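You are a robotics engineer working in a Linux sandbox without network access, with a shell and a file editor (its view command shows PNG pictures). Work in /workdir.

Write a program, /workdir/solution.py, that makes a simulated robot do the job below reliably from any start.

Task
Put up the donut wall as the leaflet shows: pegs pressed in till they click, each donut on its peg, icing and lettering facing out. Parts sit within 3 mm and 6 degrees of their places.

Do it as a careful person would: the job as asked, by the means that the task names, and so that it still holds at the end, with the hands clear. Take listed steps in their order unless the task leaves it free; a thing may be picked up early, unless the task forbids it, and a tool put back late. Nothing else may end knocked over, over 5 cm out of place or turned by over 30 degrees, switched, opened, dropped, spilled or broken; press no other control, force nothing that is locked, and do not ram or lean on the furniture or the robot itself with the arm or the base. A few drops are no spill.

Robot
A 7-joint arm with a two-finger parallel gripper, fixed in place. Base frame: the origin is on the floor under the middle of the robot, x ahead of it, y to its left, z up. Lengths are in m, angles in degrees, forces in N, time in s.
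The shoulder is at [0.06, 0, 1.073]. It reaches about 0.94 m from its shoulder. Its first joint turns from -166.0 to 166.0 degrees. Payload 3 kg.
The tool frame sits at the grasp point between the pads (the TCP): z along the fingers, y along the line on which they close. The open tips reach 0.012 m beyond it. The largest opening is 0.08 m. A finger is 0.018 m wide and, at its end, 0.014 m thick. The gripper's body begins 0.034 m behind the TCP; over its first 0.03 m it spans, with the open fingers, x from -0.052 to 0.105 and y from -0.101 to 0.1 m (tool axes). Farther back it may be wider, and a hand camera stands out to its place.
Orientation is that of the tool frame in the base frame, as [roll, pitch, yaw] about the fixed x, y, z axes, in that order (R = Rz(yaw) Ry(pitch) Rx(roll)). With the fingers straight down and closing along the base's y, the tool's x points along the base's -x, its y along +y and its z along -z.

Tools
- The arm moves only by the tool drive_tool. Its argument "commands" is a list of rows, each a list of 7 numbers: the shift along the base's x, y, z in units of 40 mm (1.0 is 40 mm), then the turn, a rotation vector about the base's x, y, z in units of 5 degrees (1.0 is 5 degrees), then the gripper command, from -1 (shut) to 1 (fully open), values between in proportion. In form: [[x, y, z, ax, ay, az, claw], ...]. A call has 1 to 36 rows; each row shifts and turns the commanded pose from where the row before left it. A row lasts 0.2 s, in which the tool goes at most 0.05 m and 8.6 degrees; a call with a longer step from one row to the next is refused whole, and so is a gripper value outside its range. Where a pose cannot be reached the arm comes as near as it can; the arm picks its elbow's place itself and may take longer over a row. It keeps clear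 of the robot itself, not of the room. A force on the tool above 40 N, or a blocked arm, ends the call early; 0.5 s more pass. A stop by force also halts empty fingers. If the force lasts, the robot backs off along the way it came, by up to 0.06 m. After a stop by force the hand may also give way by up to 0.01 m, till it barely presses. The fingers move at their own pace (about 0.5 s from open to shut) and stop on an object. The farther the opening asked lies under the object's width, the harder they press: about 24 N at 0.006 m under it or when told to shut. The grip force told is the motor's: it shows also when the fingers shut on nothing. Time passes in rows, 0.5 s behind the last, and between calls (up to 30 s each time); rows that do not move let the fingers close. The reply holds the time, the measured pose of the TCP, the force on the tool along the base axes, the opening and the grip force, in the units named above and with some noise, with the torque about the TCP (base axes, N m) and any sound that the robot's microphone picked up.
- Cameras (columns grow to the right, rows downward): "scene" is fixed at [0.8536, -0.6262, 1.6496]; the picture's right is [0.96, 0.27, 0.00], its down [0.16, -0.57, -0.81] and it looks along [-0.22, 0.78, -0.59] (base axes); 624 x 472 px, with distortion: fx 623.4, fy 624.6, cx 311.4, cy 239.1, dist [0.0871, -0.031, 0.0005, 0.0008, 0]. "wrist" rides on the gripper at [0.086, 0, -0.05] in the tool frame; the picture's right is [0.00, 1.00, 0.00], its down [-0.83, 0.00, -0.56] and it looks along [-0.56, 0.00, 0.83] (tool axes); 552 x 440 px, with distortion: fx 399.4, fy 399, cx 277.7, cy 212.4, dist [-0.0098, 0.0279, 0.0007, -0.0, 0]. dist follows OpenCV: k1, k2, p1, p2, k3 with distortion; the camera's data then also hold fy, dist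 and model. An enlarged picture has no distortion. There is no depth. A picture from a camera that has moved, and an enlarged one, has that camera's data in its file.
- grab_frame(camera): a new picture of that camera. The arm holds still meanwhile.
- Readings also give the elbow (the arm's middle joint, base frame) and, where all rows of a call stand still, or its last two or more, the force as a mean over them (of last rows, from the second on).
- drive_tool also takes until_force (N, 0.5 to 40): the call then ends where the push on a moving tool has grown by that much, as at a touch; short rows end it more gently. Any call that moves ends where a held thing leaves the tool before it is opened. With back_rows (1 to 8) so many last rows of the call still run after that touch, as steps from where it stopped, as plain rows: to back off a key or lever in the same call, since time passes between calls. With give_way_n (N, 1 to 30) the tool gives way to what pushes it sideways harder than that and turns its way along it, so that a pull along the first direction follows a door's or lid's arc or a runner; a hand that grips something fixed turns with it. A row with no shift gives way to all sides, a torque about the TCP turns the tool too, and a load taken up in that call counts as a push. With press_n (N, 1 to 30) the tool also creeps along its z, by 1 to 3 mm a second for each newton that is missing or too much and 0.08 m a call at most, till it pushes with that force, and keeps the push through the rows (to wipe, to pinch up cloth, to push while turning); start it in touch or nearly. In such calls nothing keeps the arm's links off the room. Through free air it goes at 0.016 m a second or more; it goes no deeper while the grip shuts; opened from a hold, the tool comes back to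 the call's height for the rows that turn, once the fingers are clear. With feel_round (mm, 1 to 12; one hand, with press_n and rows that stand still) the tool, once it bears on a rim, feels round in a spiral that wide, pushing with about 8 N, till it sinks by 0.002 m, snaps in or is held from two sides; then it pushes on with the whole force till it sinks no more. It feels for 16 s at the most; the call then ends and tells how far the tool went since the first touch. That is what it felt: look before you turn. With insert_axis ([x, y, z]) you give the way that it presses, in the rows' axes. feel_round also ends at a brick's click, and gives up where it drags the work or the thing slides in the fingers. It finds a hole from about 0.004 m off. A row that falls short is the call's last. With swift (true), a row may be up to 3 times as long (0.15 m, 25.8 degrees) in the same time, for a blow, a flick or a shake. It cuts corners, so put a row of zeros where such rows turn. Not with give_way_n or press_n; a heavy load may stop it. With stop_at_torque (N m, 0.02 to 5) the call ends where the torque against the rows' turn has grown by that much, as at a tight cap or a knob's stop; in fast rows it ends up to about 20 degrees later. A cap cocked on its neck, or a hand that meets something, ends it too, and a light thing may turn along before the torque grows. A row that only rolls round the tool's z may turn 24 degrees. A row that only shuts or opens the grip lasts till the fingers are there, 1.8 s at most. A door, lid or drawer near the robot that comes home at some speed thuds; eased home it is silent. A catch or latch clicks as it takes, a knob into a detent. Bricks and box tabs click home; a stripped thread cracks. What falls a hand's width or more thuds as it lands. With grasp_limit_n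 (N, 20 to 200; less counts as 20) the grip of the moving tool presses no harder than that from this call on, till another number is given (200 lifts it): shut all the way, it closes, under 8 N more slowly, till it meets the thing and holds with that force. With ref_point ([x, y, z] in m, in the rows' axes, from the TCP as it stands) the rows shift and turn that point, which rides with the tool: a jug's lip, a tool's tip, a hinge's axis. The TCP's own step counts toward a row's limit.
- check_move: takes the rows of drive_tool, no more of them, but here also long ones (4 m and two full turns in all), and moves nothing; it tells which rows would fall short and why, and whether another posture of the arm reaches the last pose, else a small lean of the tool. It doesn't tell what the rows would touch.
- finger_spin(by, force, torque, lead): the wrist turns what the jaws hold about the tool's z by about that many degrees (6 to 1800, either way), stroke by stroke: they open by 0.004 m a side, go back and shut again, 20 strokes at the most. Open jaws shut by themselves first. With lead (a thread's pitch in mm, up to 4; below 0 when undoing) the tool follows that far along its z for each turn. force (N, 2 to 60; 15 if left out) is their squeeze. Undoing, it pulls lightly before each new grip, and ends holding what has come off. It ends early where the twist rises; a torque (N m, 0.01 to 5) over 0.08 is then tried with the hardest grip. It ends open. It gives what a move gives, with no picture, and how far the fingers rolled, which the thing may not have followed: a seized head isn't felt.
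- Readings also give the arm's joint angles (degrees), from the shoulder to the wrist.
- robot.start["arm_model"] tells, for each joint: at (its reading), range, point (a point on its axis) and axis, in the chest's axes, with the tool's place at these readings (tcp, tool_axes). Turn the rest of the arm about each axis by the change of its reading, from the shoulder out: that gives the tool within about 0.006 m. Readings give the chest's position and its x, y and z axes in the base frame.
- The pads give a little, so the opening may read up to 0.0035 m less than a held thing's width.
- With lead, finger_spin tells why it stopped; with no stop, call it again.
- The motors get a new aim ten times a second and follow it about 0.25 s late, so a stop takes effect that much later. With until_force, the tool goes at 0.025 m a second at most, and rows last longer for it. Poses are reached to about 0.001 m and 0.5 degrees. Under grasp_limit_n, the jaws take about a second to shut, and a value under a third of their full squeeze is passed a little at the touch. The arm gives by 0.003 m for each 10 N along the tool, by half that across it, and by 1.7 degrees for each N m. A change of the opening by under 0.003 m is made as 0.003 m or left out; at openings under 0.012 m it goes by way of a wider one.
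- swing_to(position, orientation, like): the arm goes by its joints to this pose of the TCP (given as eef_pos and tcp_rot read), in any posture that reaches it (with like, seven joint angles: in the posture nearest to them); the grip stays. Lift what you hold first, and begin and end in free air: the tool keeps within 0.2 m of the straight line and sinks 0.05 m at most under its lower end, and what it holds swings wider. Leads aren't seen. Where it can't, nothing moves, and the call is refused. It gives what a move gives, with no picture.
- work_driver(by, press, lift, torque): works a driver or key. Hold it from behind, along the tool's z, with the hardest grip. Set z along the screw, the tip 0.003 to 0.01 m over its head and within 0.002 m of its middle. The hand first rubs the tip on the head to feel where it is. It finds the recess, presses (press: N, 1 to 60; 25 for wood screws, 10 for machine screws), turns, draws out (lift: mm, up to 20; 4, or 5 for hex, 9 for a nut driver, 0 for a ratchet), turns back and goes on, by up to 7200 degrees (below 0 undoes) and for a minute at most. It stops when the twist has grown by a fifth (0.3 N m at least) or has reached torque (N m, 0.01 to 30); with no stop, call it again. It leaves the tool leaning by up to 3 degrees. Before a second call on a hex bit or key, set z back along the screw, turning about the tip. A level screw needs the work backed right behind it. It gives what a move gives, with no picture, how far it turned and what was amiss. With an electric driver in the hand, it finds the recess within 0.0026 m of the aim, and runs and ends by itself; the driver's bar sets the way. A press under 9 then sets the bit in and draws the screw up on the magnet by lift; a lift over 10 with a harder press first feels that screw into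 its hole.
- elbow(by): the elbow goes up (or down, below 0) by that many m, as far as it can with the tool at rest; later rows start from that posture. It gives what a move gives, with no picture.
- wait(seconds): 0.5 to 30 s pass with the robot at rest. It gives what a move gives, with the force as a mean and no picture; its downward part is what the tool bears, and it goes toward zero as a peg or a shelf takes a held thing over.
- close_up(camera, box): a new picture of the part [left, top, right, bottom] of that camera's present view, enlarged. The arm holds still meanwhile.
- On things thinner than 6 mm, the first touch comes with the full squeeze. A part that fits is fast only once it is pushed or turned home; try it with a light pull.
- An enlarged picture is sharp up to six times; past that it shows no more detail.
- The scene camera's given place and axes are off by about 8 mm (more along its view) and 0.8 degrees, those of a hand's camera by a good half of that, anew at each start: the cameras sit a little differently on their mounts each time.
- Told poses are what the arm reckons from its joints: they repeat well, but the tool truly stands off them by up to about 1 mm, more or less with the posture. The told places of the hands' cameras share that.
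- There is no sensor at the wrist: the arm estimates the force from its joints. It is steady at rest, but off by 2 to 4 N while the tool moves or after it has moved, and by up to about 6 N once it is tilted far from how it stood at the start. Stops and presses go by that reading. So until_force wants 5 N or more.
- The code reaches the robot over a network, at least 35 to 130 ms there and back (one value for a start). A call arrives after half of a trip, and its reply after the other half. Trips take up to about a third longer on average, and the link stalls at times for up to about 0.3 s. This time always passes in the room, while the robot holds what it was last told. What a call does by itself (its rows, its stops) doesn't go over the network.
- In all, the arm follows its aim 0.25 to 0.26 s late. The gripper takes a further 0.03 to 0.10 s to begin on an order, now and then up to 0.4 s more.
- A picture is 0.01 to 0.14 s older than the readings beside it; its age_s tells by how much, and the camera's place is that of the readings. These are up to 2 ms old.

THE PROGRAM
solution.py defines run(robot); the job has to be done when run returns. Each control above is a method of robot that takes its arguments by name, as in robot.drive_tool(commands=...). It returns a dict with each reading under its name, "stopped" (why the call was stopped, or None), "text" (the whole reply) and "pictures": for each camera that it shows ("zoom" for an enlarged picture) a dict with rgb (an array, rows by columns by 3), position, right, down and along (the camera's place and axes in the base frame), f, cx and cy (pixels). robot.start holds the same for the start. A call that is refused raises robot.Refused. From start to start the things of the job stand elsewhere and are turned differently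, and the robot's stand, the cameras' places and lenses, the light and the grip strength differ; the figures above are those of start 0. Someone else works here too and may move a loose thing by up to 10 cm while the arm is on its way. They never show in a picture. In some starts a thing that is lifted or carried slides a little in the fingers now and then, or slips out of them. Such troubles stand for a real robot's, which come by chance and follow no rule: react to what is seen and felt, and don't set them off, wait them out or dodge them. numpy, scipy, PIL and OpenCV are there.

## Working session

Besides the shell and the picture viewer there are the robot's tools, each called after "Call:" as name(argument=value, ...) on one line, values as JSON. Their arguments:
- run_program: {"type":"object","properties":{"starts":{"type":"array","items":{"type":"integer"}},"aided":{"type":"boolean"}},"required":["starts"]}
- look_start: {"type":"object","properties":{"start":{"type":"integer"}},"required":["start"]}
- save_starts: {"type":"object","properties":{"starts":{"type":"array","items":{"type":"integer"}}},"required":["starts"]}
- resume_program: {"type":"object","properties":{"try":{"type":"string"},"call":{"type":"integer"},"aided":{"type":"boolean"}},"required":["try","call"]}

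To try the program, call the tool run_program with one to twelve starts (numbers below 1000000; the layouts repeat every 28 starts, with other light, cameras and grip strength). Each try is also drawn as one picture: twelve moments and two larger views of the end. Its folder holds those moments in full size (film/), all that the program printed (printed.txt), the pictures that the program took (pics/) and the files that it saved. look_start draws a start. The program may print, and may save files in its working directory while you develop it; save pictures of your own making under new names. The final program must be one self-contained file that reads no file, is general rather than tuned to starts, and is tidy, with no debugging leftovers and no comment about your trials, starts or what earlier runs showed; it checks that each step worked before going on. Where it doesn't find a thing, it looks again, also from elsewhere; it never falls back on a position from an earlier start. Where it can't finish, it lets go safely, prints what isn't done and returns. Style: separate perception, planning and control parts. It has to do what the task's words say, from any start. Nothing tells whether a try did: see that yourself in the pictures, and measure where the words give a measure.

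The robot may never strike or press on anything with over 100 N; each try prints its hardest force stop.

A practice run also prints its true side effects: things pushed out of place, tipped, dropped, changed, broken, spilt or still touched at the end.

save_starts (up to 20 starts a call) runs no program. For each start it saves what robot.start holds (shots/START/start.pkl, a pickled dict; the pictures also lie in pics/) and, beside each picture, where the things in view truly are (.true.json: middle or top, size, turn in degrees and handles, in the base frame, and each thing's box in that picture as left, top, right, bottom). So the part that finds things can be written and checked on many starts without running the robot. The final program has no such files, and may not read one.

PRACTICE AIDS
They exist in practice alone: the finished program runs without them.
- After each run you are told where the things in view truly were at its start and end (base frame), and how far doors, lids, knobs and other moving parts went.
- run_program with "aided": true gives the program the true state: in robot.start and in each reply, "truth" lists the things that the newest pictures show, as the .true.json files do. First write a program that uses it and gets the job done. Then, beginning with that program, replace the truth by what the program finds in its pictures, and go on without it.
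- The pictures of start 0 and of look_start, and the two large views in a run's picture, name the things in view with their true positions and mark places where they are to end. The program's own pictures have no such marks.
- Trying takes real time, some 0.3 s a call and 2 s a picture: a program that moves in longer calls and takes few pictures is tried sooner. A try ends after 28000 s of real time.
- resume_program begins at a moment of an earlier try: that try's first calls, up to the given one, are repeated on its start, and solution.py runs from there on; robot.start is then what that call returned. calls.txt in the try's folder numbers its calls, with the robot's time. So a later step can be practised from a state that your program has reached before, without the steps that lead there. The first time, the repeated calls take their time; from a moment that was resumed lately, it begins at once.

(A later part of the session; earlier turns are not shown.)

```bash
cd /workdir && cat src/b2_things.py
```

```text
# ------------------------------------------------------------------------------------------------
# Perception: the foot, and the camera's calibration on it
# ------------------------------------------------------------------------------------------------
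FLAT = np.array([0.01, 0.01, 0, 0, 0, 5.0])


def foot_outline(_eye):
    slot = polygon(rectangle(SLOT, FOOT[2], SLOT_X), LIGHT, 0.004)
    slot[:, 2] *= -1
    return np.concatenate([polygon(rectangle(FOOT, FOOT[2]), LIGHT), slot])


def find_foot(picture):
    """The foot, known by its dark slot between two bright bands, or None."""
    plan = Plan(picture, ground(picture, TABLE_Z + FOOT[2]), 0.5, 0.003)

    def score(mean):
        steps = [mean(0, (side * 0.012, side * 0.05), y) - mean(0, (-0.004, 0.004), y)
                 for side in (-1, 1) for y in ((-0.13, -0.045), (-0.045, 0.045), (0.045, 0.13))]
        for side in (-1, 1):
            end = (side * 0.133, side * 0.143)
            steps.append(mean(0, (-0.004, 0.004), end) - mean(0, (-0.004, 0.004), (side * 0.112, side * 0.128)))
            steps.append(mean(0, (-0.05, 0.05), end) - mean(0, (-0.05, 0.05), (side * 0.148, side * 0.163)) + 0.15)
        return (mean(-1, (-0.05, 0.05), (-0.163, 0.163)) > 0.995) * np.min(steps, 0)

    strength, frame = plan.search([np.log(plan.light + 3)], score, 2.0)
    if strength < 0.25:
        return None
    if frame[:2, 0] @ place(frame)[:2] < 0:
        frame = frame @ turn(Z, 180)
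    frame, support, _ = fit([picture], foot_outline, frame @ shift(-SLOT_X, 0, -FOOT[2]), FLAT + [0, 0, 0.004, 0, 0, 0])
    return standing(*place(frame)[:2], heading(frame[:, 0])) if support > 0.7 else None


def white_balance(pictures, foot):
    """The gains that make the marble a neutral light grey."""
    spots = carry(foot, grid(np.r_[-0.06:-0.015:0.004, 0.012:0.06:0.004], np.r_[-0.13:0.13:0.004], [FOOT[2]]))
    colours = np.concatenate([p.sample(p.project(spots), p.raw)[p.shows(spots)] for p in pictures])
    colours = colours[colours.max(1) <= max(250, np.percentile(colours.max(1), 20))]
    return 180 / np.median(colours[colours.sum(1) >= np.median(colours.sum(1))], 0)


def calibrate(pictures, foot):
    """The foot's pose and the camera's true mount, from pictures of the foot from several sides."""
    for height, reach in ((0, 0.012), (0.002, 0.002)):
        foot, support, remount = fit(pictures, foot_outline, foot, [0.01, 0.01, height, 0, 0, 2], reach, swell=1.0,
                                     mount_slack=[0.005, 0.005, 0.008, 0.6, 0.6, 0.6])
        for picture in pictures:
            picture.mount = picture.mount @ remount
    return foot, pictures[0].mount, support


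# ------------------------------------------------------------------------------------------------
# Perception: the board and the sign
# ------------------------------------------------------------------------------------------------
GREEN = unit(GOLD - 1.5 * WARM)
CREAM = unit(GOLD - WARM)


def is_green(warm, gold):
    return (gold > 22) & (warm < 6)


def board_outline(_eye):
    """The rim of the green face, as far as it stands out of a slot."""
    x, y, top = -BOARD[0] / 2, BOARD[1] / 2, BOARD[2]
    return np.concatenate([edge((x, -y, top), (x, y, top), -Z, unit(0.15 * GREEN - LIGHT), 0.004)]
                          + [edge((x, side * y, 0.03), (x, side * y, top), -side * Y, unit(0.4 * GREEN - LIGHT), 0.004)
                             for side in (-1, 1)])



def fit_board(picture, guess):
    """The board that stands in any way near the guess, or None."""
    board, support, _ = fit([picture], board_outline, guess, [0.008, 0.012, 0.008, 4, 2, 3], 0.025)
    return board if support > 0.6 else None


def find_board(picture):
    """The board that stands upright with its green face toward the camera, or None."""
    centre = ground(picture, TABLE_Z + 0.11)
    plans = [Plan(picture, shift(0, 0, rise) @ centre, 0.45, 0.003) for rise in (-0.045, 0.05)]
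    strip = np.all([is_green(plan.warm, plan.gold) & plan.shown for plan in plans], 0)
    labels, count = ndimage.label(ndimage.binary_closing(strip, iterations=2))
    if not count:
        return None
    points = plans[0].points[labels == 1 + np.argmax(np.bincount(labels.ravel())[1:])]
    if len(points) < 100:
        return None
    across, along = np.linalg.eigh(np.cov(points[:, :2].T))[1].T
    across = across * np.sign(across @ (points.mean(0) - picture.eye)[:2])
    spread = np.percentile((points - points.mean(0))[:, :2] @ along, [1, 99])
    fits = [fit([picture], board_outline, standing(*(points.mean(0)[:2] + along * middle), heading(across), TABLE_Z + 0.008),
                [0.02, 0.02, 0, 0, 0, 8], 0.025)[:2] for middle in spread + [BOARD[1] / 2, -BOARD[1] / 2]]
    frame, support = max(fits, key=lambda result: result[1])
    return frame if support > 0.6 else None


def sign_outline(eye):
    return box_outline(SIGN, eye, CREAM)


def fit_sign(picture, guess, slack=FLAT):
    sign, support, _ = fit([picture], sign_outline, guess, slack, 0.012)
    return sign if support > 0.6 else None


def find_sign(picture):
    """The sign that stands on the table, whichever way it faces, or None."""
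    centre = ground(picture, TABLE_Z)
    cell = 0.002 if picture.scale(place(centre)) > 1200 else 0.003
    plans = [Plan(picture, shift(0, 0, z) @ centre, 150 * cell, cell) for z in (0.036, 0.018)]
    cream = np.all([ndimage.binary_fill_holes((p.gold > 3) & (p.gold < 20) & (p.warm < 11) & (p.light > 14) | p.glare) & p.shown
                    for p in plans], 0)

    def score(mean):
        inside = np.min([mean(0, (-0.008, 0.008), (y, y + 0.04)) for y in (-0.06, -0.02, 0.02)], 0)
        flanks = [mean(0, (side * 0.024, side * 0.036), (-0.06, 0.06)) for side in (-1, 1)]
        flanks += [mean(0, (-0.01, 0.01), (side * 0.07, side * 0.09)) for side in (-1, 1)]
        return inside - np.max(flanks, 0) + 0.2 * mean(0, (-0.014, 0.014), (-0.07, 0.07))

    strength, frame = plans[0].search([cream], score, 4.0)
    return fit_sign(picture, standing(*place(frame)[:2], heading(frame[:, 0]))) if strength > 0.4 else None


def lettering(picture, sign):
    """The sign's pose with its lettering toward -x, or None if the picture does not tell."""
    if carry(inverse(sign), picture.eye)[0] > 0:
        sign = sign @ turn(Z, 180)
    face = carry(sign, grid([-SIGN[0] / 2], np.linspace(-0.045, 0.045, 60), np.linspace(0.011, 0.031, 12)))
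    _, warm, _ = picture.tones_at(face)
    if len(warm) < 0.6 * len(face) or unit(face.mean(0) - picture.eye) @ sign[:3, 0] < 0.25:
        return None
    return sign if np.mean(warm > 28) > 0.08 else sign @ turn(Z, 180)
```

```bash
cd /workdir && cat src/b3_small.py src/b4_wall.py
```

```text
# ------------------------------------------------------------------------------------------------
# Perception: the pegs
# ------------------------------------------------------------------------------------------------
PEG_SEATS = grid([-PEG_PITCH / 2, PEG_PITCH / 2], [-PEG_PITCH, 0, PEG_PITCH], [PEG_HOLDER[2]])
BRASS = unit(GOLD + 0.5 * WARM)


def is_brass(warm, gold):
    return (gold > 42) & (warm > 14)


def peg_outline(eye):
    """The silhouette of a peg's body."""
    angles = np.arctan2(eye[1], eye[0]) + np.linspace(0, 2 * np.pi, 24, endpoint=False)
    out = np.c_[np.cos(angles), np.sin(angles), 0 * angles]
    inner = (out @ eye > PEG_RADIUS) == (eye[2] > PEG_BODY / 2)
    rim = np.where(inner[:, None], PEG_RADIUS * out, 0.0053 * out + (PEG_BODY - 0.0015) * Z)
    parts = [curve(rim, np.cross(Z, out), -out + np.outer(2 * inner - 1, Z), BRASS)]
    graze = np.arccos(min(1, PEG_RADIUS / np.linalg.norm(eye[:2])))
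    if graze > 1:
        for side in (bearing(np.degrees(angles[0] + graze)), bearing(np.degrees(angles[0] - graze))):
            parts.append(edge(PEG_RADIUS * side + (PEG_BODY - 0.003) * Z, PEG_RADIUS * side, -side, BRASS, 0.003))
    return np.concatenate(parts)


def shows_peg(picture, peg):
    """Whether there is brass along the peg's axis; None if that is hidden."""
    _, warm, gold = picture.tones_at(carry(peg, grid([-0.002, 0.002], [-0.002, 0.002], np.linspace(0.012, 0.038, 9))))
    return bool(np.mean(is_brass(warm, gold)) > 0.5) if len(warm) > 12 else None


def find_peg_holder(picture):
    """The block of pale wood in which pegs stand, or None."""
    centre = ground(picture, TABLE_Z + PEG_HOLDER[2])
    cell = 0.002 if picture.scale(place(centre)) > 1200 else 0.003
    plan = Plan(picture, centre, 150 * cell, cell)
    wood = (plan.gold > 5) & (plan.warm > 7) & (plan.light > 12) | plan.glare

    def score(mean):
        inside = np.min([mean(0, (0, i * 0.038), (0, j * 0.064)) for i in (-1, 1) for j in (-1, 1)], 0)
        flanks = [mean(0, (side * 0.046, side * 0.06), (-0.06, 0.06)) for side in (-1, 1)]
        flanks += [mean(0, (-0.036, 0.036), (side * 0.072, side * 0.086)) for side in (-1, 1)]
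        return inside - np.mean(flanks, 0) + 4 * np.minimum(mean(1, (-0.045, 0.045), (-0.07, 0.07)), 0.05)

    strength, frame = plan.search([wood, is_brass(plan.warm, plan.gold)], score, 4.0)
    if strength < 0.55:
        return None
    frame, support, _ = fit([picture], lambda eye: box_outline(PEG_HOLDER, eye, GOLD),
                            standing(*place(frame)[:2], heading(frame[:, 0])), FLAT)
    return frame if support > 0.5 else None


def fit_peg(picture, guess, offset, tilt):
    """The peg that is at most about so far off and so tilted from the guess, or None."""
    peg, support, _ = fit([picture], peg_outline, guess, [offset, offset, 0, tilt, tilt, 0], 0.006, swell=1.0)
    return peg if support > 0.55 and shows_peg(picture, peg) else None


# ------------------------------------------------------------------------------------------------
# Perception: the donuts
# ------------------------------------------------------------------------------------------------
RIM_TINTS = {"pink": unit(WARM - 0.4 * GOLD + 0.4 * LIGHT), "brown": unit(WARM - 0.5 * GOLD),
             "white": unit(LIGHT + 0.3 * GOLD), "dough": unit(0.5 * WARM + 0.6 * GOLD + LIGHT)}


def donut_outline(eye, colour):
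    """The outer silhouette of a donut, and that of its hole."""
    angles = np.linspace(0, 2 * np.pi, 48, endpoint=False)
    out = np.c_[np.cos(angles), np.sin(angles), 0 * angles]
    ring, tube = (DONUT_RADIUS + DONUT_HOLE) / 2, np.array([1, 1, 0]) * (DONUT_RADIUS - DONUT_HOLE) / 2 + Z * DONUT_HEIGHT / 2
    sight = unit(eye - ring * out)
    normal = unit(out * np.abs(sight[:, 2:]) - Z * np.sign(sight[:, 2:]) * (sight * out).sum(1, keepdims=True))
    parts = []
    for side in (1, -1):
        points = ring * out + side * tube * unit(tube * normal)
        tangents = np.roll(points, -1, 0) - np.roll(points, 1, 0)
        tint = np.where(points[:, 2:] < -0.002, RIM_TINTS["dough"], RIM_TINTS[colour])
        samples = curve(points, tangents, -side * normal, tint)
        if side > 0:
            parts.append(samples)
        elif abs(unit(eye)[2]) > 0.68:
            parts.append(samples[(np.abs(out @ unit(eye)) > 0.85 * (1 - unit(eye)[2] ** 2))][::2])
    return np.concatenate(parts)


def face_of(picture, donut):
    """The colour of the donut's face that is turned to the camera, or None if it is no donut's."""
    side = np.sign(carry(inverse(donut), picture.eye)[2])
    spots = [radius * bearing(angle) + side * 0.008 * Z for radius in (0.014, 0.018, 0.022) for angle in range(0, 360, 6)]
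    samples = picture.tones_at(carry(donut, spots))
    if len(samples[0]) < 40:
        return None
    light, warm, gold = np.median(samples, 1)
    if warm < 12:
        return "white" if abs(gold) < 12 and light > 28 else None
    if gold > 14:
        return "dough"
    if gold < -30 or gold < -20 and light > 60:
        return "pink"
    return "brown" if gold < -8 else None


def fit_donut(pictures, guess, colour, reach=0.004):
    """The donut's pose near the guess, and the share of its outline that was found."""
    return fit(pictures, lambda eye: donut_outline(eye, colour), guess, [0.006, 0.006, 0.003, 8, 8, 0], reach)[:2]


def find_donuts(picture, height=TABLE_Z):
    """The donuts that lie flat or nearly so, each as its colour and pose."""
    cell = 0.002
    plan = Plan(picture, ground(picture, height + 0.018), 0.45, cell)

    def ring(image, radius):
        steps = [np.round(radius * bearing(angle)[:2] / cell).astype(int) for angle in range(0, 360, 30)]
        return np.array([np.roll(image, -step, (0, 1)) for step in steps])

    def roundness(layer):
        layer = cv2.GaussianBlur(layer, (0, 0), 1.6)
        body = ring(layer, 0.019)
        return np.sort(np.minimum(body, np.median(body, 0)) - ring(layer, 0.035), 0)[1:7].mean(0)

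    light = 30 * np.log(plan.light + 6)
    hollow = np.median(ring(light, 0.018), 0) - cv2.GaussianBlur(light, (0, 0), 1.5)
    score = np.maximum(roundness((np.abs(plan.gold + 2) + np.maximum(plan.warm - 18, 0)).clip(6, 36)),
                       np.minimum(roundness(light), 2 * hollow))
    score *= ring(plan.shown, 0.022).all(0)
    peaks = np.argwhere((score > 6) & (score == ndimage.maximum_filter(score, 21)))
    found = []
    for row, column in sorted(peaks.tolist(), key=lambda peak: -score[tuple(peak)])[:12]:
        guess = shift(picture.at_height(picture.project(plan.points[row, column]), height + 0.0145))
        colour = face_of(picture, guess)
        if colour and all(apart(guess, other)[0] > 0.03 for _, other in found):
            donut, support = fit_donut([picture], guess, colour, 0.006)
            if support > 0.4:
                found.append((colour, donut))
    return found



# ------------------------------------------------------------------------------------------------
# Perception: the wall as it goes up
# ------------------------------------------------------------------------------------------------
def wall_outline(eye, empty_holes, bare_pegs):
    """The edges of the board in its slot, of its empty holes, and of its pegs near their shoulders."""
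    x, y = -BOARD[0] / 2, BOARD[1] / 2
    parts = [board_outline(eye), edge((x - 0.0004, -y, SLOT[2]), (x - 0.0004, y, SLOT[2]), Z, unit(0.15 * GREEN - LIGHT), 0.004)]
    out = np.array([(0, *bearing(angle)[:2]) for angle in np.arange(0, 360, 22.5)])
    parts += [curve((x, *HOLES[index]) + HOLE_RADIUS * out, np.cross(X, out), -out, WARM) for index in empty_holes]
    for index in bare_pegs:
        samples = part_outline(peg_outline, on_wall(np.eye(4), index), eye)
        parts.append(samples[samples[:, 0, 0] > x - 0.012])
    return np.concatenate(parts)


def fit_wall(picture, guess, empty_holes=(), bare_pegs=(), lean=1.5):
    """The seated board's pose as this picture has it, or None."""
    board, support, _ = fit([picture], lambda eye: wall_outline(eye, empty_holes, bare_pegs), guess,
                            [0.0015, 0.0015, 0.0015, 0.25, lean, 0.3], 0.007)
    return board if support > 0.5 else None


def aligned(picture, seen, board):
    """The picture with its camera moved so that the board, seen at one pose, is at the other."""
    other = copy.copy(picture)
    other.told = board @ inverse(seen) @ picture.told
    return other


def fit_hung_donut(pictures, board, index):
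    """The donut on this peg, or None."""
    others = [box for other in range(len(HOLES)) if other != index
              for box in donut_boxes(on_wall(board, other, DONUT_STANDOFF, DONUT_SAG))]
    tip = Box.between(on_wall(board, index), (-PEG_RADIUS, -PEG_RADIUS, 0.024), (PEG_RADIUS, PEG_RADIUS, PEG_BODY))
    donut, support, _ = fit([picture.behind(others + [tip], 0.001) for picture in pictures],
                            lambda eye: donut_outline(eye, ICINGS[index]), on_wall(board, index, DONUT_STANDOFF, DONUT_SAG),
                            [0.001, 0.001, 0.006, 6, 3, 0], 0.009, swell=1.0)
    return donut if support > 0.45 else None


def fit_hung_peg(pictures, board, index):
    """The peg that sticks out of its donut, or None."""
    def tip_outline(eye):
        samples = peg_outline(eye)
        return samples[samples[:, 0, 2] > 0.026]

    peg, support, _ = fit(pictures, tip_outline, on_wall(board, index), [0, 0, 0.002, 3, 3, 0], 0.005, swell=1.0)
    return peg if support > 0.4 else None


# ------------------------------------------------------------------------------------------------
# Perception: the donut in the hand
# ------------------------------------------------------------------------------------------------
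def sprinkles(picture):
    hues = np.dstack(tones(cv2.GaussianBlur(picture.rgb, (0, 0), 1.5))[1:])
    return hues - cv2.GaussianBlur(hues, (0, 0), 7)


def slid(first, second, hold):
    """How the donut has moved in the fingers between two pictures, in its own frame; None if it is gone.

    Its sprinkles are matched; it can shift between the pads, and turn about the line that joins them.
    """
    out = np.tile([bearing(angle) for angle in range(0, 360, 3)], (4, 1))
    radius, height = np.repeat([[0.024, 0.0235, 0.018, 0.013], [0, 0.005, 0.0095, 0.007]], 120, 1)[:, :, None]
    spots, normals = radius * out + height * Z, unit((radius - 0.018) * out + height * Z)

    def in_room(picture, step):
        squashed = spots * (1, picture.opening / (2 * DONUT_RADIUS), 1)
        return carry(picture.tool @ inverse(hold) @ nudge([step[0], 0, step[1], 0, step[2], 0]), squashed)

    facing = (normals * unit(carry(hold, place(CAMERA)) - spots)).sum(1) > 0.35
    spots = spots[facing & first.shows(in_room(first, np.zeros(3)), rim=8)]
    wanted, pattern = unit(first.sample(first.project(in_room(first, np.zeros(3))), sprinkles(first)).ravel()), sprinkles(second)

    def likeness(step):
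        found = second.sample(second.project(in_room(second, step)), pattern).ravel()
        return unit(found) @ wanted - 0.001 * np.sum((step / (0.002, 0.002, 4)) ** 2)

    best = np.zeros(3)
    for size, count in ((1, 6), (0.4, 2), (0.15, 2)):
        best = max(best + size * grid(*[np.arange(-count, count + 1)] * 3) * (0.0012, 0.0012, 4), key=likeness)
    print("slid", (best * (1000, 1000, 1)).round(1), round(likeness(best), 2))  # DEV
    return nudge([best[0], 0, best[1], 0, best[2], 0]) if likeness(best) > 0.45 else None
```

```bash
cd /workdir && cat src/c1_kin.py src/c2_grasps.py
```

```text
# ------------------------------------------------------------------------------------------------
# Planning: kinematics, clearance and routes
# ------------------------------------------------------------------------------------------------
SHOULDER = np.array([0.06, 0, 1.073])
UPPER_ARM, FOREARM, HAND = np.array([[0.0825, 0, 0.316], [-0.0825, 0, 0.384], [-0.088, 0, 0.207]])
LIMITS = np.radians([[-164, 164], [-99, 99], [-164, 164], [6, 174], [-164, 164], [-33, 179], [-209, 119]])
JOINT_COST = np.array([1.0, 1.0, 0.8, 0.8, 0.6, 0.6, 0.4])
# Link (0 upper arm, 1 forearm, 2 its turning part, 3 wrist), place in the link, radius.
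ARM_BALLS = [(0, (0, 0, 0.12), 0.07), (0, (0, 0, 0.22), 0.07), (0, (0.0825, 0.045, 0.316), 0.065),
             (0, (0.0825, -0.045, 0.316), 0.065), (1, (-0.0825, 0, 0.09), 0.065), (1, (-0.0825, 0, 0.16), 0.062),
             (2, (0, 0.06, -0.16), 0.045), (2, (0, 0.08, -0.11), 0.04), (2, (0, 0.08, -0.06), 0.042),
             (2, (0, 0.07, 0), 0.055), (3, (0, 0, 0), 0.052), (3, (-0.045, 0, 0), 0.05), (3, (-0.088, 0, -0.015), 0.05),
             (3, (-0.088, 0, 0.025), 0.048), (3, (-0.088, 0, 0.065), 0.046)]
HAND_BOXES = [Box.between(np.eye(4), low, high) for low, high in (
    ((-0.022, -0.102, -0.065), (0.022, 0.102, -0.034)), ((-0.031, -0.102, -0.105), (0.031, 0.102, -0.065)),
    ((-0.052, -0.017, -0.085), (-0.025, 0.017, -0.044)), ((0.025, -0.015, -0.112), (0.095, 0.015, -0.075)),
    ((0.071, -0.02, -0.082), (0.107, 0.02, -0.046)), ((-0.042, -0.042, -0.16), (0.042, 0.042, -0.105)))]


def spin(angle, i, j):
    """Rotation matrices that turn axis i toward axis j."""
    result = np.zeros(np.shape(angle) + (3, 3))
    result[..., 3 - i - j, 3 - i - j] = 1
    result[..., i, i] = result[..., j, j] = np.cos(angle)
    result[..., j, i], result[..., i, j] = np.sin(angle), -np.sin(angle)
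    return result


def about_z(angle):
    return spin(angle, 0, 1)


def about_y(angle):
    return spin(angle, 2, 0)


def forward(joints):
    """The tool's poses, and the rotation and origin of each link."""
    q = np.moveaxis(np.asarray(joints), -1, 0)
    upper = about_z(q[0]) @ about_y(q[1]) @ about_z(q[2])
    fore, elbow = upper @ about_y(q[3]), SHOULDER + upper @ UPPER_ARM
    roll, wrist = fore @ about_z(q[4]), elbow + fore @ FOREARM
    hand = roll @ about_y(q[5])
    tool = np.zeros(hand.shape[:-2] + (4, 4))
    tool[..., :3, :3], tool[..., :3, 3], tool[..., 3, 3] = hand @ about_z(q[6]), wrist + hand @ HAND, 1
    return tool, [(upper, SHOULDER), (fore, elbow), (roll, wrist), (hand, wrist)]


def leeway(joints):
    """How far the joints are from their limits, and the elbow from being straight."""
    return np.minimum(np.minimum(joints - LIMITS[:, 0], LIMITS[:, 1] - joints).min(-1), joints[..., 3] - 0.58)


def within_reach(tools):
    """Whether the arm is long enough for these poses of the tool."""
    flange = tools[:, :3, 3] - HAND[2] * tools[:, :3, 2] - SHOULDER
    along, across = (flange * tools[:, :3, 2]).sum(1), np.linalg.norm(np.cross(flange, tools[:, :3, 2]), axis=1)
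    return np.hypot(along, across + HAND[0]) < np.linalg.norm(UPPER_ARM) + np.linalg.norm(FOREARM) - 0.002


def postures(tool):
    """All postures that reach this pose of the tool, sampled along the last joint."""
    q7 = np.arange(*LIMITS[6], np.radians(2))
    hand = tool[:3, :3] @ about_z(-q7)
    reach = place(tool) - hand @ HAND - SHOULDER
    upper, fore = np.linalg.norm(UPPER_ARM), np.linalg.norm(FOREARM)
    bend = ((reach * reach).sum(1) - upper ** 2 - fore ** 2) / (2 * upper * fore)
    q4 = np.arccos(np.clip(bend, -1, 1)) + np.arctan2(*UPPER_ARM[::2]) - np.arctan2(*FOREARM[::2])
    in_fore, in_hand = about_y(-q4) @ UPPER_ARM + FOREARM, np.einsum("nji,nj->ni", hand, reach)
    sine = -in_hand[:, 1] / in_fore[:, 0]
    usable = (np.abs(bend) < 1) & (np.abs(sine) <= 1)
    q7, hand, q4, in_fore, in_hand, sine = (item[usable] for item in (q7, hand, q4, in_fore, in_hand, sine))
    found = []
    for q5 in (np.arcsin(sine), np.copysign(np.pi, sine) - np.arcsin(sine)):
        q6 = np.arctan2(in_fore[:, 0] * np.cos(q5), in_fore[:, 2]) - np.arctan2(in_hand[:, 0], in_hand[:, 2])
        q6 = (q6 + np.pi) % (2 * np.pi) - np.pi
        arm = hand @ about_y(-q6) @ about_z(-q5) @ about_y(-q4)
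        for s in (1, -1):
            found.append(np.c_[np.arctan2(s * arm[:, 1, 2], s * arm[:, 0, 2]), s * np.arccos(arm[:, 2, 2].clip(-1, 1)),
                               np.arctan2(s * arm[:, 2, 1], -s * arm[:, 2, 0]), q4, q5, q6, q7])
    found = np.vstack(found)
    return found[leeway(found) > 0.02]


def joint_distance(first, second):
    return np.linalg.norm((first - second) * JOINT_COST, axis=-1)


def stacked(boxes):
    return np.array([box.frame for box in boxes]), np.array([box.half for box in boxes])


def point_gaps(points, frames, half):
    """The distance of each point from each of the stacked boxes."""
    local = np.einsum("bji,...bj->...bi", frames[:, :3, :3], points[..., None, :] - frames[:, :3, 3])
    return np.linalg.norm(np.maximum(np.abs(local) - half, 0), axis=-1)


def box_gaps(tools, carried, obstacles):
    """For each tool pose, a lower bound of the gap between the boxes that it carries and the obstacles."""
    (frames, own), (others, other) = stacked(carried), stacked(obstacles)
    frames = tools[:, None] @ frames
    gaps = point_gaps(frames[..., :3, 3], others, other) - np.linalg.norm(own, axis=1)[:, None]
    near = np.nonzero(gaps < 0.05)
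    frames, own, others, other = frames[near[:2]], own[near[1]], others[near[2]], other[near[2]]
    axes = frames[:, :3, :3].swapaxes(1, 2) @ others[:, :3, :3]
    offset, size = np.einsum("nji,nj->ni", frames[:, :3, :3], others[:, :3, 3] - frames[:, :3, 3]), np.abs(axes)
    gap = np.maximum((np.abs(offset) - own - np.einsum("nij,nj->ni", size, other)).max(1),
                     (np.abs(np.einsum("nij,ni->nj", axes, offset)) - other - np.einsum("nij,ni->nj", size, own)).max(1))
    for i, j in itertools.product(range(3), repeat=2):
        a, b, c, d = (i + 1) % 3, (i + 2) % 3, (j + 1) % 3, (j + 2) % 3
        across = (np.abs(offset[:, b] * axes[:, a, j] - offset[:, a] * axes[:, b, j])
                  - own[:, a] * size[:, b, j] - own[:, b] * size[:, a, j]
                  - other[:, c] * size[:, i, d] - other[:, d] * size[:, i, c])
        length = np.sqrt(np.maximum(1 - axes[:, i, j] ** 2, 0))
        gap = np.where(length > 0.05, np.maximum(gap, across / np.maximum(length, 0.05)), gap)
    gaps[near] = np.maximum(gaps[near], gap)
    return gaps.min((1, 2))


def arm_gaps(joints, obstacles):
    """For each posture, the gap between the arm's links and the obstacles or the arm's own column."""
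    links = forward(joints)[1]
    balls = np.stack([links[link][1] + links[link][0] @ np.array(at) for link, at, _ in ARM_BALLS], 1)
    radii = np.array([radius for _, _, radius in ARM_BALLS])
    room = point_gaps(balls, *stacked(obstacles)).min(-1) - radii
    above = np.maximum(balls[:, 6:, 2] - SHOULDER[2], 0)
    column = np.hypot(np.linalg.norm(balls[:, 6:, :2] - SHOULDER[:2], axis=-1), above) - radii[6:] - 0.1
    return np.minimum(room.min(1), column.min(1))


# A way to do something: the tool's poses in turn, how it holds a thing, and the posture to begin in.
Option = collections.namedtuple("Option", "cost tools hold joints", defaults=(None, None))


class Room:
    """What the arm has to keep clear of: named lists of boxes."""

    def __init__(self):
        self.things = {"table": [Box.between(np.eye(4), (-2, -2, 0), (2, 2, TABLE_Z))],
                       "mast": [Box.between(np.eye(4), (-0.21, 0.11, 0), (-0.09, 0.23, 2))],
                       "unseen": [Box.between(np.eye(4), (-2, -2, 0), (2, 2, TABLE_Z + 0.23))]}

    def furnish(self, foot):
        """Enters the foot and what stands round it: the wall, the leaflet and the light-up letters."""
        leaflet = foot @ shift(0.085, 0, 0) @ turn(Y, 35)
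        self.things.update(foot=[Box.on(foot, FOOT)], wall=[Box.between(foot, (0.32, -2, 0), (1, 2, 2))],
                           leaflet=[Box.between(leaflet, (0, -0.50, 0), (0.2, -0.02, 0.34))],
                           letters=[Box.between(foot, (-0.03, 0.55, 0), (0.1, 2, 0.045)),
                                    Box.between(foot, (0.0, 0.57, 0), (0.09, 2, 0.22))])

    def supposing(self, **changes):
        """The room as it would be after these changes."""
        room = Room()
        room.things = {**self.things, **changes}
        return room

    def boxes(self, but=()):
        return [box for name, boxes in self.things.items() if name not in but for box in boxes]

    def hand_gap(self, tools, opening, load=(), but=()):
        return box_gaps(np.reshape(tools, (-1, 4, 4)), HAND_BOXES + finger_boxes(opening) + list(load), self.boxes(but))

    def gap(self, joints, opening, load, up=None):
        """The clearance of each posture; none where the tool's direction `up` leans too far."""
        tools = forward(joints)[0]
        own = Box.between(shift(SHOULDER), (-0.1, -0.1, -0.4), (0.1, 0.1, 0.1))
        carried = HAND_BOXES + finger_boxes(opening) + list(load)
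        gap = np.minimum(box_gaps(tools, carried, self.boxes() + [own]), arm_gaps(joints, self.boxes()))
        return gap if up is None else np.where(tools[:, 2, :3] @ up > 0.85, gap, -1)

    def follow(self, tools, near=None):
        """The best posture from which the arm can run through these poses in turn, and its cost."""
        joints = cost = None
        for tool in reversed(tools):
            here = postures(tool)
            if not len(here):
                return None, np.inf
            gap = arm_gaps(here, self.boxes())
            own = (8 * np.maximum(0.25 - leeway(here), 0) + 40 * np.maximum(0.04 - gap, 0)
                   + 4 * np.maximum(SHOULDER[2] + 0.05 - forward(here)[1][1][1][:, 2], 0))
            own[gap < 0.008] = np.inf
            if joints is not None:
                way = joint_distance(here[:, None], joints)
                own = np.maximum(own, (cost + np.where(way < 1.0, 0.3 * way, np.inf)).min(1))
            joints, cost = here, own
        if near is not None:
            cost = cost + 0.3 * joint_distance(joints, near)
        return (joints[np.argmin(cost)], cost.min()) if np.isfinite(cost.min()) else (None, np.inf)

    def choose(self, options, near, suits=lambda option: True):
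        """The best of the options that suit, with the posture to begin it in, or None."""
        best, lowest = None, np.inf
        for option in sorted(options, key=lambda option: option.cost):
            if option.cost >= lowest:
                break
            joints, effort = self.follow(option.tools, near)
            if option.cost + effort < lowest and suits(option):
                best, lowest = option._replace(joints=joints), option.cost + effort
        return best

    def route(self, start, goal, held, margin, random):
        """Postures by which the arm gets to the goal with this much to spare, or None. `held` is as for `gap`.

        A tree grows from either end till the two meet.
        """
        ends = np.array([start, goal])
        end_gaps = self.gap(ends, *held)

        def advance(first, second):
            """How far the arm gets from one posture toward another, and whether that is all the way."""
            way = np.linspace(first, second, 2 + int(joint_distance(first, second) / 0.04))
            need = np.minimum(margin, (end_gaps - 0.004 + 2 * margin * joint_distance(way[:, None], ends)).min(1))
            for k in range(0, len(way), 16):
                blocked = np.flatnonzero(self.gap(way[k:k + 16], *held) < need[k:k + 16])
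                if len(blocked):
                    return way[max(k + blocked[0] - 3, 0)], False
            return second, True

        def grow(tree, target):
            path = min(tree, key=lambda path: joint_distance(path[-1], target))
            reached, arrived = advance(path[-1], target)
            if joint_distance(reached, path[-1]) > 0.05 or arrived:
                path = path + [reached]
                tree.append(path)
            return path, arrived

        def straighten(path):
            path = [stop for a, b in zip(path, path[1:]) for stop in np.linspace(a, b, 4)[:-1]] + path[-1:]
            kept = [0]
            while kept[-1] < len(path) - 1:
                kept.append(next((k for k in range(len(path) - 1, kept[-1] + 1, -1) if advance(path[kept[-1]], path[k])[1]),
                                 kept[-1] + 1))
            return [path[k] for k in kept]

        if advance(start, goal)[1]:
            return [goal]
        trees, upward = ([[start]], [[goal]]), []
        for (rise, draw), end in itertools.product(((0.05, 0), (0.15, 0), (0.15, 0.2), (0.28, 0), (0.28, 0.2)), ends):
            tool = forward(end)[0]
            higher = postures(shift(rise * Z + draw * (SHOULDER - place(tool))) @ tool)
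            upward.append(higher[np.argmin(joint_distance(higher, end))] if len(higher) else end)
        for count in range(600):
            side = count % 2
            around = trees[side][random.integers(len(trees[side]))][-1]
            target = around + 0.4 * random.random() * (ends[1 - side] - around) + 0.6 * random.random() * random.standard_normal(7)
            target = upward[count] if count < len(upward) else np.clip(target, LIMITS[:, 0] + 0.1, LIMITS[:, 1] - 0.1)
            path, _ = grow(trees[side], np.maximum(target, [-9, -9, -9, 0.6, -9, -9, -9]))
            other, met = grow(trees[1 - side], path[-1])
            if met:
                path = path + other[-2::-1]
                return straighten(straighten(path if side else path[::-1])[::-1])[1:]
        return None


# ------------------------------------------------------------------------------------------------
# Planning: views, grasps and ways into place
# ------------------------------------------------------------------------------------------------
LEVEL = pose(np.c_[Z, -Y, X])
ROCK = 2.0


def viewpoint(target, azimuth, elevation, distance, roll=0.0):
    """The tool pose from which the camera looks at the target, along this azimuth and so steeply down.

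    With no roll the hand rides under the camera's far side; with a roll of 180, under its near side.
    """
    along = bearing(azimuth) * np.cos(np.radians(elevation)) - Z * np.sin(np.radians(elevation))
    right = bearing(azimuth + 90)
    camera = pose(np.c_[right, np.cross(along, right), along], target - distance * along)
    return camera @ turn(Z, roll) @ inverse(CAMERA)


def downward(position, azimuth):
    """The tool pose with the fingers straight down and the camera toward this azimuth."""
    return pose(np.c_[bearing(azimuth), bearing(azimuth - 90), -Z], position)


def views(room, target, azimuths, elevations, distance):
    """Unblocked views of the target. Azimuths and elevations come in the order of preference."""
    options = [Option(0.12 * (i + j), [viewpoint(target, azimuth, elevation, distance, roll)])
               for i, azimuth in enumerate(azimuths) for j, elevation in enumerate(elevations) for roll in (0, 180)]
    gaps = room.hand_gap([option.tools[0] for option in options], 0.08)
    tall = [box for name in ("board", "leaflet") for box in room.things.get(name, []) if not box.holds(target, 0.02)]
    return [option for option, gap in zip(options, gaps)
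            if gap > 0.02 and not any(box.hides(place(option.tools[0] @ CAMERA), target) for box in tall)]


def grasps(room, thing, holds, opening, back, lift):
    """The ways to take a thing: from `back` behind the hold, then up by `lift`.

    `holds` are pairs of a cost and the tool's pose in the thing's frame. Tight ones cost more.
    """
    tools = np.array([thing @ hold for _, hold in holds])
    holds, tools = list(itertools.compress(holds, within_reach(tools))), tools[within_reach(tools)]
    if not holds:
        return []
    paths = [tools @ shift(0, 0, -back * share) for share in (1, 0.5, 0.2, 0)]
    gaps = np.min([room.hand_gap(path, opening, but=("unseen", "table")) for path in paths], 0)
    above = box_gaps(tools, HAND_BOXES + finger_boxes(opening), room.things["table"])
    return [Option(cost + 60 * max(0.012 - gap, 0), [start, tool, shift(0, 0, lift) @ tool], hold)
            for (cost, hold), start, tool, gap, height in zip(holds, paths[0], tools, gaps, above)
            if gap > 0.002 and height > 0.0008]


def edge_holds(heights, offsets, tilts, skews=(0,), rolls=(0,)):
    """Holds from above on a thing that is thin along its x: off its middle, tilted in its plane, askew to it."""
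    return [(12 * abs(offset) + 0.03 * abs(tilt) + 0.02 * abs(skew) + 0.04 * abs(roll) + 60 * (height - heights[0]),
             downward((0, offset, height), side + skew) @ turn(Y, tilt) @ turn(X, roll))
            for height, offset, side, tilt, skew, roll in itertools.product(heights, offsets, (90, -90), tilts, skews, rolls)]


def pinched(thing, tool):
    """The pose that a light thing, thin along its x, takes when the fingers shut on it."""
    axis = np.cross(thing[:3, 0] * np.sign(thing[:3, 0] @ tool[:3, 1]), tool[:3, 1])
    return shift(place(tool)) @ turn(unit(axis), np.degrees(np.arcsin(np.linalg.norm(axis)))) @ shift(-place(tool)) @ thing


def either_way(*values):
    return (0, *values, *(-value for value in values))


def round_holds(height, tilts=(0,)):
    """Holds from above on a round thing, from every side; tilted ones are shallower."""
    return [(0.06 * abs(tilt), downward((0, 0, 0), azimuth) @ turn(Y, tilt) @ shift(0, 0, -height - 0.00012 * abs(tilt)))
            for azimuth in range(0, 360, 15) for tilt in tilts]


BOARD_HOLDS = edge_holds((0.190, 0.194), (0,), either_way(8, 16, 24))
SIGN_HOLDS = edge_holds((0.033, 0.037), either_way(0.02), either_way(10, 20, 30))
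SIGN_FETCHES = edge_holds((0.030, 0.037), either_way(0.017, 0.034, 0.048), (-20, 0, 20, 28, 35, 42), either_way(20, 32),
                          either_way(12, 21, 28))
PEG_HOLDS = round_holds(PEG_BODY - 0.008)
DONUT_HOLDS = round_holds(0.004, (*either_way(12, 24, 36), 48))


def upright_hold(hold):
    """The same hold on a round thing, with the thing's frame turned so that the camera is toward its x."""
    return turn(Z, -heading(hold[:, 0])) @ hold


def corner_first(side):
    """The board's poses, from its seat, that bring one corner into the slot and then the whole edge.

    The corner is drawn across the slot till it drops in, and along it to its end.
    """
    corner, rim = side * BOARD[1] / 2 * Y, SLOT[2]
    stages = [(-4, -14, 14, 5, 3), (-4, -14, -3, 5, 3), (5, -14, -3.5, 5, 3), (0, -14, -5, 5, 0), (0, -14, -10, 5, 0),
              (0, 4, -10, 5, 0), (0, 4, -11, 0, 0), (0, 1, -17, 0, 0)]
    return [shift(corner + np.array([x, side * y, z]) / 1000 + rim * Z) @ turn(Y, -lean) @ turn(X, -side * tilt) @ shift(-corner)
            for x, y, z, tilt, lean in stages]
```

```bash
cd /workdir && cat src/d1_arm.py dev/dbg.py dev/run_dev.py dev/notes.py dev/seg.sh dev/show.py dev/lib.py
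```

```text
# ------------------------------------------------------------------------------------------------
# Control: the arm
# ------------------------------------------------------------------------------------------------
class Dropped(Trouble):
    """The held thing has left the fingers."""


# What the hand carries: its boxes and the direction to keep up, in the tool frame; a check that it
# is still there; and the tool's pose at which it was taken.
Load = collections.namedtuple("Load", "boxes up present origin", defaults=((), None, None, None))


class Arm:
    """Moves the robot and keeps track of its commanded pose, its grip and what it has heard."""

    def __init__(self, robot, room):
        self.robot, self.room = robot, room
        self.reading = robot.start
        self.aim = self.tool
        self.width, self.load = 0.08, Load()
        self.mount, self.gain = np.eye(4), np.ones(3)
        self.clicked = False
        self.random = np.random.default_rng(0)

    @property
    def tool(self):
        rotation = Rotation.from_euler("xyz", self.reading["tcp_rot"], degrees=True)
        return pose(rotation.as_matrix(), self.reading["eef_pos"])

    @property
    def joints(self):
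        return np.radians(self.reading["joint angles"])

    @property
    def opening(self):
        return self.reading["opening"]

    @property
    def squeeze(self):
        return self.reading["grip_force"]

    @property
    def alarmed(self):
        """Whether the last call was cut short since the grip went slack."""
        return "left the tool" in (self.reading["stopped"] or "")

    def _note(self, reading):
        self.reading = reading
        self.clicked |= any("heard" in line and ("snap" in line or "click" in line) for line in reading["text"].splitlines())
        if reading["stopped"]:
            self.aim = self.tool
        if self.load.present and (self.alarmed or self.opening < 0.005 or self.squeeze < 0.4) and not self.load.present():
            self.load = Load()
            raise Dropped("it slipped out of the fingers")

    def _drive(self, steps, **options):
        """Runs rows of (shift, rotation vector). Returns whether all of them ran."""
        claw = float(np.clip(self.width / 0.04 - 1, -1, 1))
        rows = [[*map(float, way / 0.04), *map(float, twist / 5), claw] for way, twist in steps]
        for first in range(0, len(rows), 36):
            self._note(self.robot.drive_tool(commands=rows[first:first + 36], **options))
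            if self.reading["stopped"]:
                return False
        return True

    def toward(self, goal, speed=0.15, **options):
        """Moves the commanded pose in a straight line to the goal. Returns whether it got there."""
        for _ in range(4):
            way, twist = difference(self.aim, goal)
            rows = max(np.linalg.norm(way) / (0.2 * speed), np.linalg.norm(twist) / min(7.0, 60 * speed))
            shares = np.ones(1 + int(rows)) if rows < 2 else np.r_[0.3, 0.7, np.ones(int(rows)), 0.6, 0.2]
            self.aim = goal
            if self._drive([(way * share, twist * share) for share in shares / shares.sum()], **options):
                return True
            if not self.alarmed:
                break
        return False

    def move(self, goal, speed=0.15):
        """A move through free air, which has to arrive."""
        self.toward(goal, speed)
        distance, angle = apart(self.tool, goal)
        if distance > 0.008 or angle > 4:
            self.aim = self.tool
            raise Trouble("the arm did not get to where it was sent")

    def arrive(self, goal, speed=0.08, point=(0, 0, 0)):
        """A move through free air that brings this point of the tool exactly to its place."""
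        self.move(goal, speed)
        for _ in range(2):
            miss = carry(goal, point) - carry(self.tool, point)
            if np.linalg.norm(miss) < 0.0007:
                break
            self.toward(shift(0.7 * miss) @ self.aim, speed)
        if apart(self.aim, self.tool)[0] > 0.002:
            self.aim = self.tool

    def press(self, newtons, axis, feel=None):
        """Pushes along the axis, if asked feeling round for a hole first."""
        options = {"feel_round": feel} if feel else {}
        self._drive([(np.zeros(3), np.zeros(3))] * 10, press_n=newtons, insert_axis=list(map(float, axis)), **options)
        self.aim = self.tool

    def grip(self, width):
        self.width = width
        self._drive([(np.zeros(3), np.zeros(3))])

    def rest(self, seconds):
        self._note(self.robot.wait(seconds=seconds))

    def _swing(self, joints, splits=2):
        tool = forward(joints)[0]
        with warnings.catch_warnings():
            warnings.simplefilter("ignore")
            angles = Rotation.from_matrix(tool[:3, :3]).as_euler("xyz", degrees=True)
        try:
            reading = self.robot.swing_to(position=place(tool).tolist(), orientation=angles.tolist(),
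                                          like=np.degrees(joints).tolist())
        except self.robot.Refused:
            return splits > 0 and self._swing((self.joints + joints) / 2, splits - 1) and self._swing(joints, splits - 1)
        self.aim = tool
        self._note(reading)
        return not reading["stopped"]

    def get_clear(self):
        """Draws the hand back along its fingers, or lifts it, if it is close to something."""
        tools = [self.tool, self.tool @ shift(0, 0, -0.06), shift(0, 0, 0.06) @ self.tool]
        here, back, up = self.room.hand_gap(tools, self.opening, self.load.boxes, but=["unseen"])
        if here < 0.008 and max(back, up) > here:
            self.toward(tools[1] if back > min(up, 0.008) else tools[2], 0.05, until_force=15)

    def travel(self, goal):
        """Goes to a posture by a route that keeps clear of the room."""
        for margin in (0.035, 0.025, 0.025, 0.025, 0.015, 0.015):
            route = self.room.route(self.joints, goal, (self.opening, self.load.boxes, self.load.up), margin, self.random)
            if route is None:
                self.get_clear()
                continue
            stops = [self.joints]
            for node in route:
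                stops += list(np.linspace(stops[-1], node, 2 + int(joint_distance(stops[-1], node) / 1.3))[1:])
            if all(self._swing(stop) for stop in stops[1:]):
                return
        raise Trouble("found no way for the arm")

    def look(self):
        return Picture(self.robot.grab_frame(camera="wrist")["pictures"]["wrist"], self.mount, self.gain, self.opening)
import json, io, contextlib
class Spy:
    """wraps the robot: keeps truth and an index of pictures"""
    def __init__(s,robot):
        s._r=robot; s.start=robot.start; s.Refused=robot.Refused; s.n=0; s.index=[]; s.truth=list(robot.start.get('truth',[])); s.tag=''; s.last=robot.start; s.pics=0
    def __getattr__(s,name):
        f=getattr(s._r,name)
        def call(**kw):
            s.n+=1
            try: r=f(**kw)
            except s.Refused as e: s.log('%d REFUSED %s %s'%(s.n,name,e)); raise
            if 'eef_pos' in r:
                s.last=r
                extra=[l for l in r['text'].splitlines() if l.startswith(('heard','the tool went'))]
                s.log('%d %s %s t %.0f p %s F %s op %.4f g %.1f q %s %s %s'%(s.n,name,{k:v for k,v in kw.items() if k not in('commands','position','orientation','like','insert_axis')} or '',r['time'],r['eef_pos'],r['force'],r['opening'],r['grip_force'],np.round(r['joint angles']).astype(int).tolist(),(r['stopped'] or '')[:70],extra or ''))
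            if r.get('pictures'):
                s.truth=r.get('truth',[]); s.pics+=1
                s.index.append(dict(n=s.n,tag=s.where(),kind=list(r['pictures'])[0],opening=s.last['opening'],truth=s.truth,mount=s.arm.mount.tolist(),gain=np.array(s.arm.gain).tolist()))
                json.dump(s.index,open('index.json','w'))
                s.log('%d PIC #%d %s'%(s.n,s.pics-1,s.where()))
            return r
        return call
    arm=None
    def where(s):
        import traceback
        return '>'.join(f.name+(':%d'%f.lineno)*0 for f in traceback.extract_stack() if f.name not in('call','where','look','run','<module>','<lambda>','attempt','do') and 'solution' in f.filename)
    def log(s,t):
        with open('log.txt','a') as f: f.write(t+'\n')
    def things(s,name): return [t for t in s.truth if name in t['name']]
def run(robot):
    robot=Spy(robot); job=Job(robot); robot.arm=job.arm
    import builtins
    globals()['print']=lambda *a: robot.log('## '+' '.join(str(x) for x in a))
    np.set_printoptions(precision=4,suppress=True)
    try: job.do()
    except Exception as e:
        import traceback; robot.log('## FAIL '+traceback.format_exc()); builtins.print('FAIL',repr(e))
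    json.dump(dict(foot=job.foot.tolist()),open('state.json','w'))
import sys,re
pat=sys.argv[1]
for r in sys.argv[2:]:
    print('==',r); n=0
    for l in open(r+'/log.txt'):
        m=re.match(r'(\d+) (\w+)',l)
        if m: n=m.group(1)
        if l.startswith('##'):
            if re.search(pat,l): print(' ',n,l[3:].strip()[:150])
        elif m and (re.search('thud|REFUSED|blocked|crack',l) or ('stopped' in l and not re.search('it sank|as much as was|snap|felt',l) and not ('left the tool' in l and re.search(r'op 0.0(4[6-9]|5[01])',l) and not re.search(r' g 0\.[0-4]',l)))):
            print(' ',re.sub(r' q \[.*?\]','',l.strip())[:200])
# seg.sh run from to : log lines between two call numbers
awk -v a=$2 -v b=$3 '{ if ($1+0>0) n=$1+0; if (n>=a && n<=b) print }' runs/$1/log.txt | sed -E 's/ q \[[^]]*\]//; s/drive_tool/dr/; s/; the commanded pose.*(\[|$)/ /; s/stopped in row/row/; s/hang_donut>|press_peg>|put_up_//' | cut -c1-${4:-170}
exec(open('/workdir/dev/lib.py').read())
# usage: show.py ncols scale tagregex runs...
import re
n=int(sys.argv[1]); k=float(sys.argv[2]); ims=[]
for r in sys.argv[4:]:
    for j,i in enumerate(shots(r)):
        if re.search(sys.argv[3],i['tag']+'/'+i['kind']+'#%d$'%j): ims.append(label(cv2.resize(raw(i['file'])['rgb'],None,fx=k,fy=k,interpolation=cv2.INTER_AREA),r.split('start')[-1]+' #%d '%j+i['tag']))
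save('dev/g.png',tile(ims,n))
import sys, json, glob, os, pickle, time
exec(''.join(open(f).read() for f in sorted(glob.glob('/workdir/src/[a-c]*.py'))))
np.set_printoptions(precision=4,suppress=True,linewidth=180)
def raw(path):
    j=json.load(open(path[:-4]+'.json')); j['rgb']=cv2.imread(path)[:,:,::-1].copy(); return j
def save(n,im):
    im=np.clip(im,0,255).astype(np.uint8); cv2.imwrite(n,im[:,:,::-1] if im.ndim==3 else im)
def tile(ims,n):
    ims=[np.clip(i if i.ndim==3 else np.dstack([i]*3),0,255).astype(np.uint8) for i in ims]
    h=max(i.shape[0] for i in ims); w=max(i.shape[1] for i in ims); o=[]
    for i in ims:
        c=np.zeros((h,w,3),np.uint8); c[:i.shape[0],:i.shape[1]]=i; o.append(c)
    while len(o)%n: o.append(o[0]*0)
    return np.vstack([np.hstack(o[k:k+n]) for k in range(0,len(o),n)])
def label(im,t):
    im=np.ascontiguousarray(np.clip(im,0,255).astype(np.uint8)); cv2.putText(im,str(t),(3,13),0,0.45,(255,255,0),1); return im
def P(path,mount=np.eye(4),opening=0.08,gain=np.ones(3)):
    p=Picture(raw(path),mount,gain,opening); return p
def draw(pic,outline,frame,im=None,col=(0,255,0),k=1):
    im=cv2.resize(pic.rgb,None,fx=k,fy=k,interpolation=cv2.INTER_CUBIC).clip(0,255).astype(np.uint8) if im is None else im
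    pts=carry(frame,outline(carry(inverse(frame),pic.eye))[:,0]); pts=pts[pic.shows(pts)]
    for u in pic.project(pts): cv2.circle(im,tuple(int(round(c*16)) for c in (u+0.5)*k-0.5),10,col,-1,cv2.LINE_AA,4)
    return im
def shots(run):
    idx=json.load(open(run+'/index.json')); fs=sorted(f for f in glob.glob(run+'/pics/*.png') if not os.path.basename(f).startswith('000'))
    fs=fs[-len(idx):]
    for i,f in zip(idx,fs): i['file']=f
    return idx
def pic_of(i,mount=None,gain=None): return P(i['file'],np.array(i['mount']) if mount is None else mount,i['opening'],np.array(i.get('gain',np.ones(3))) if gain is None else gain)
```

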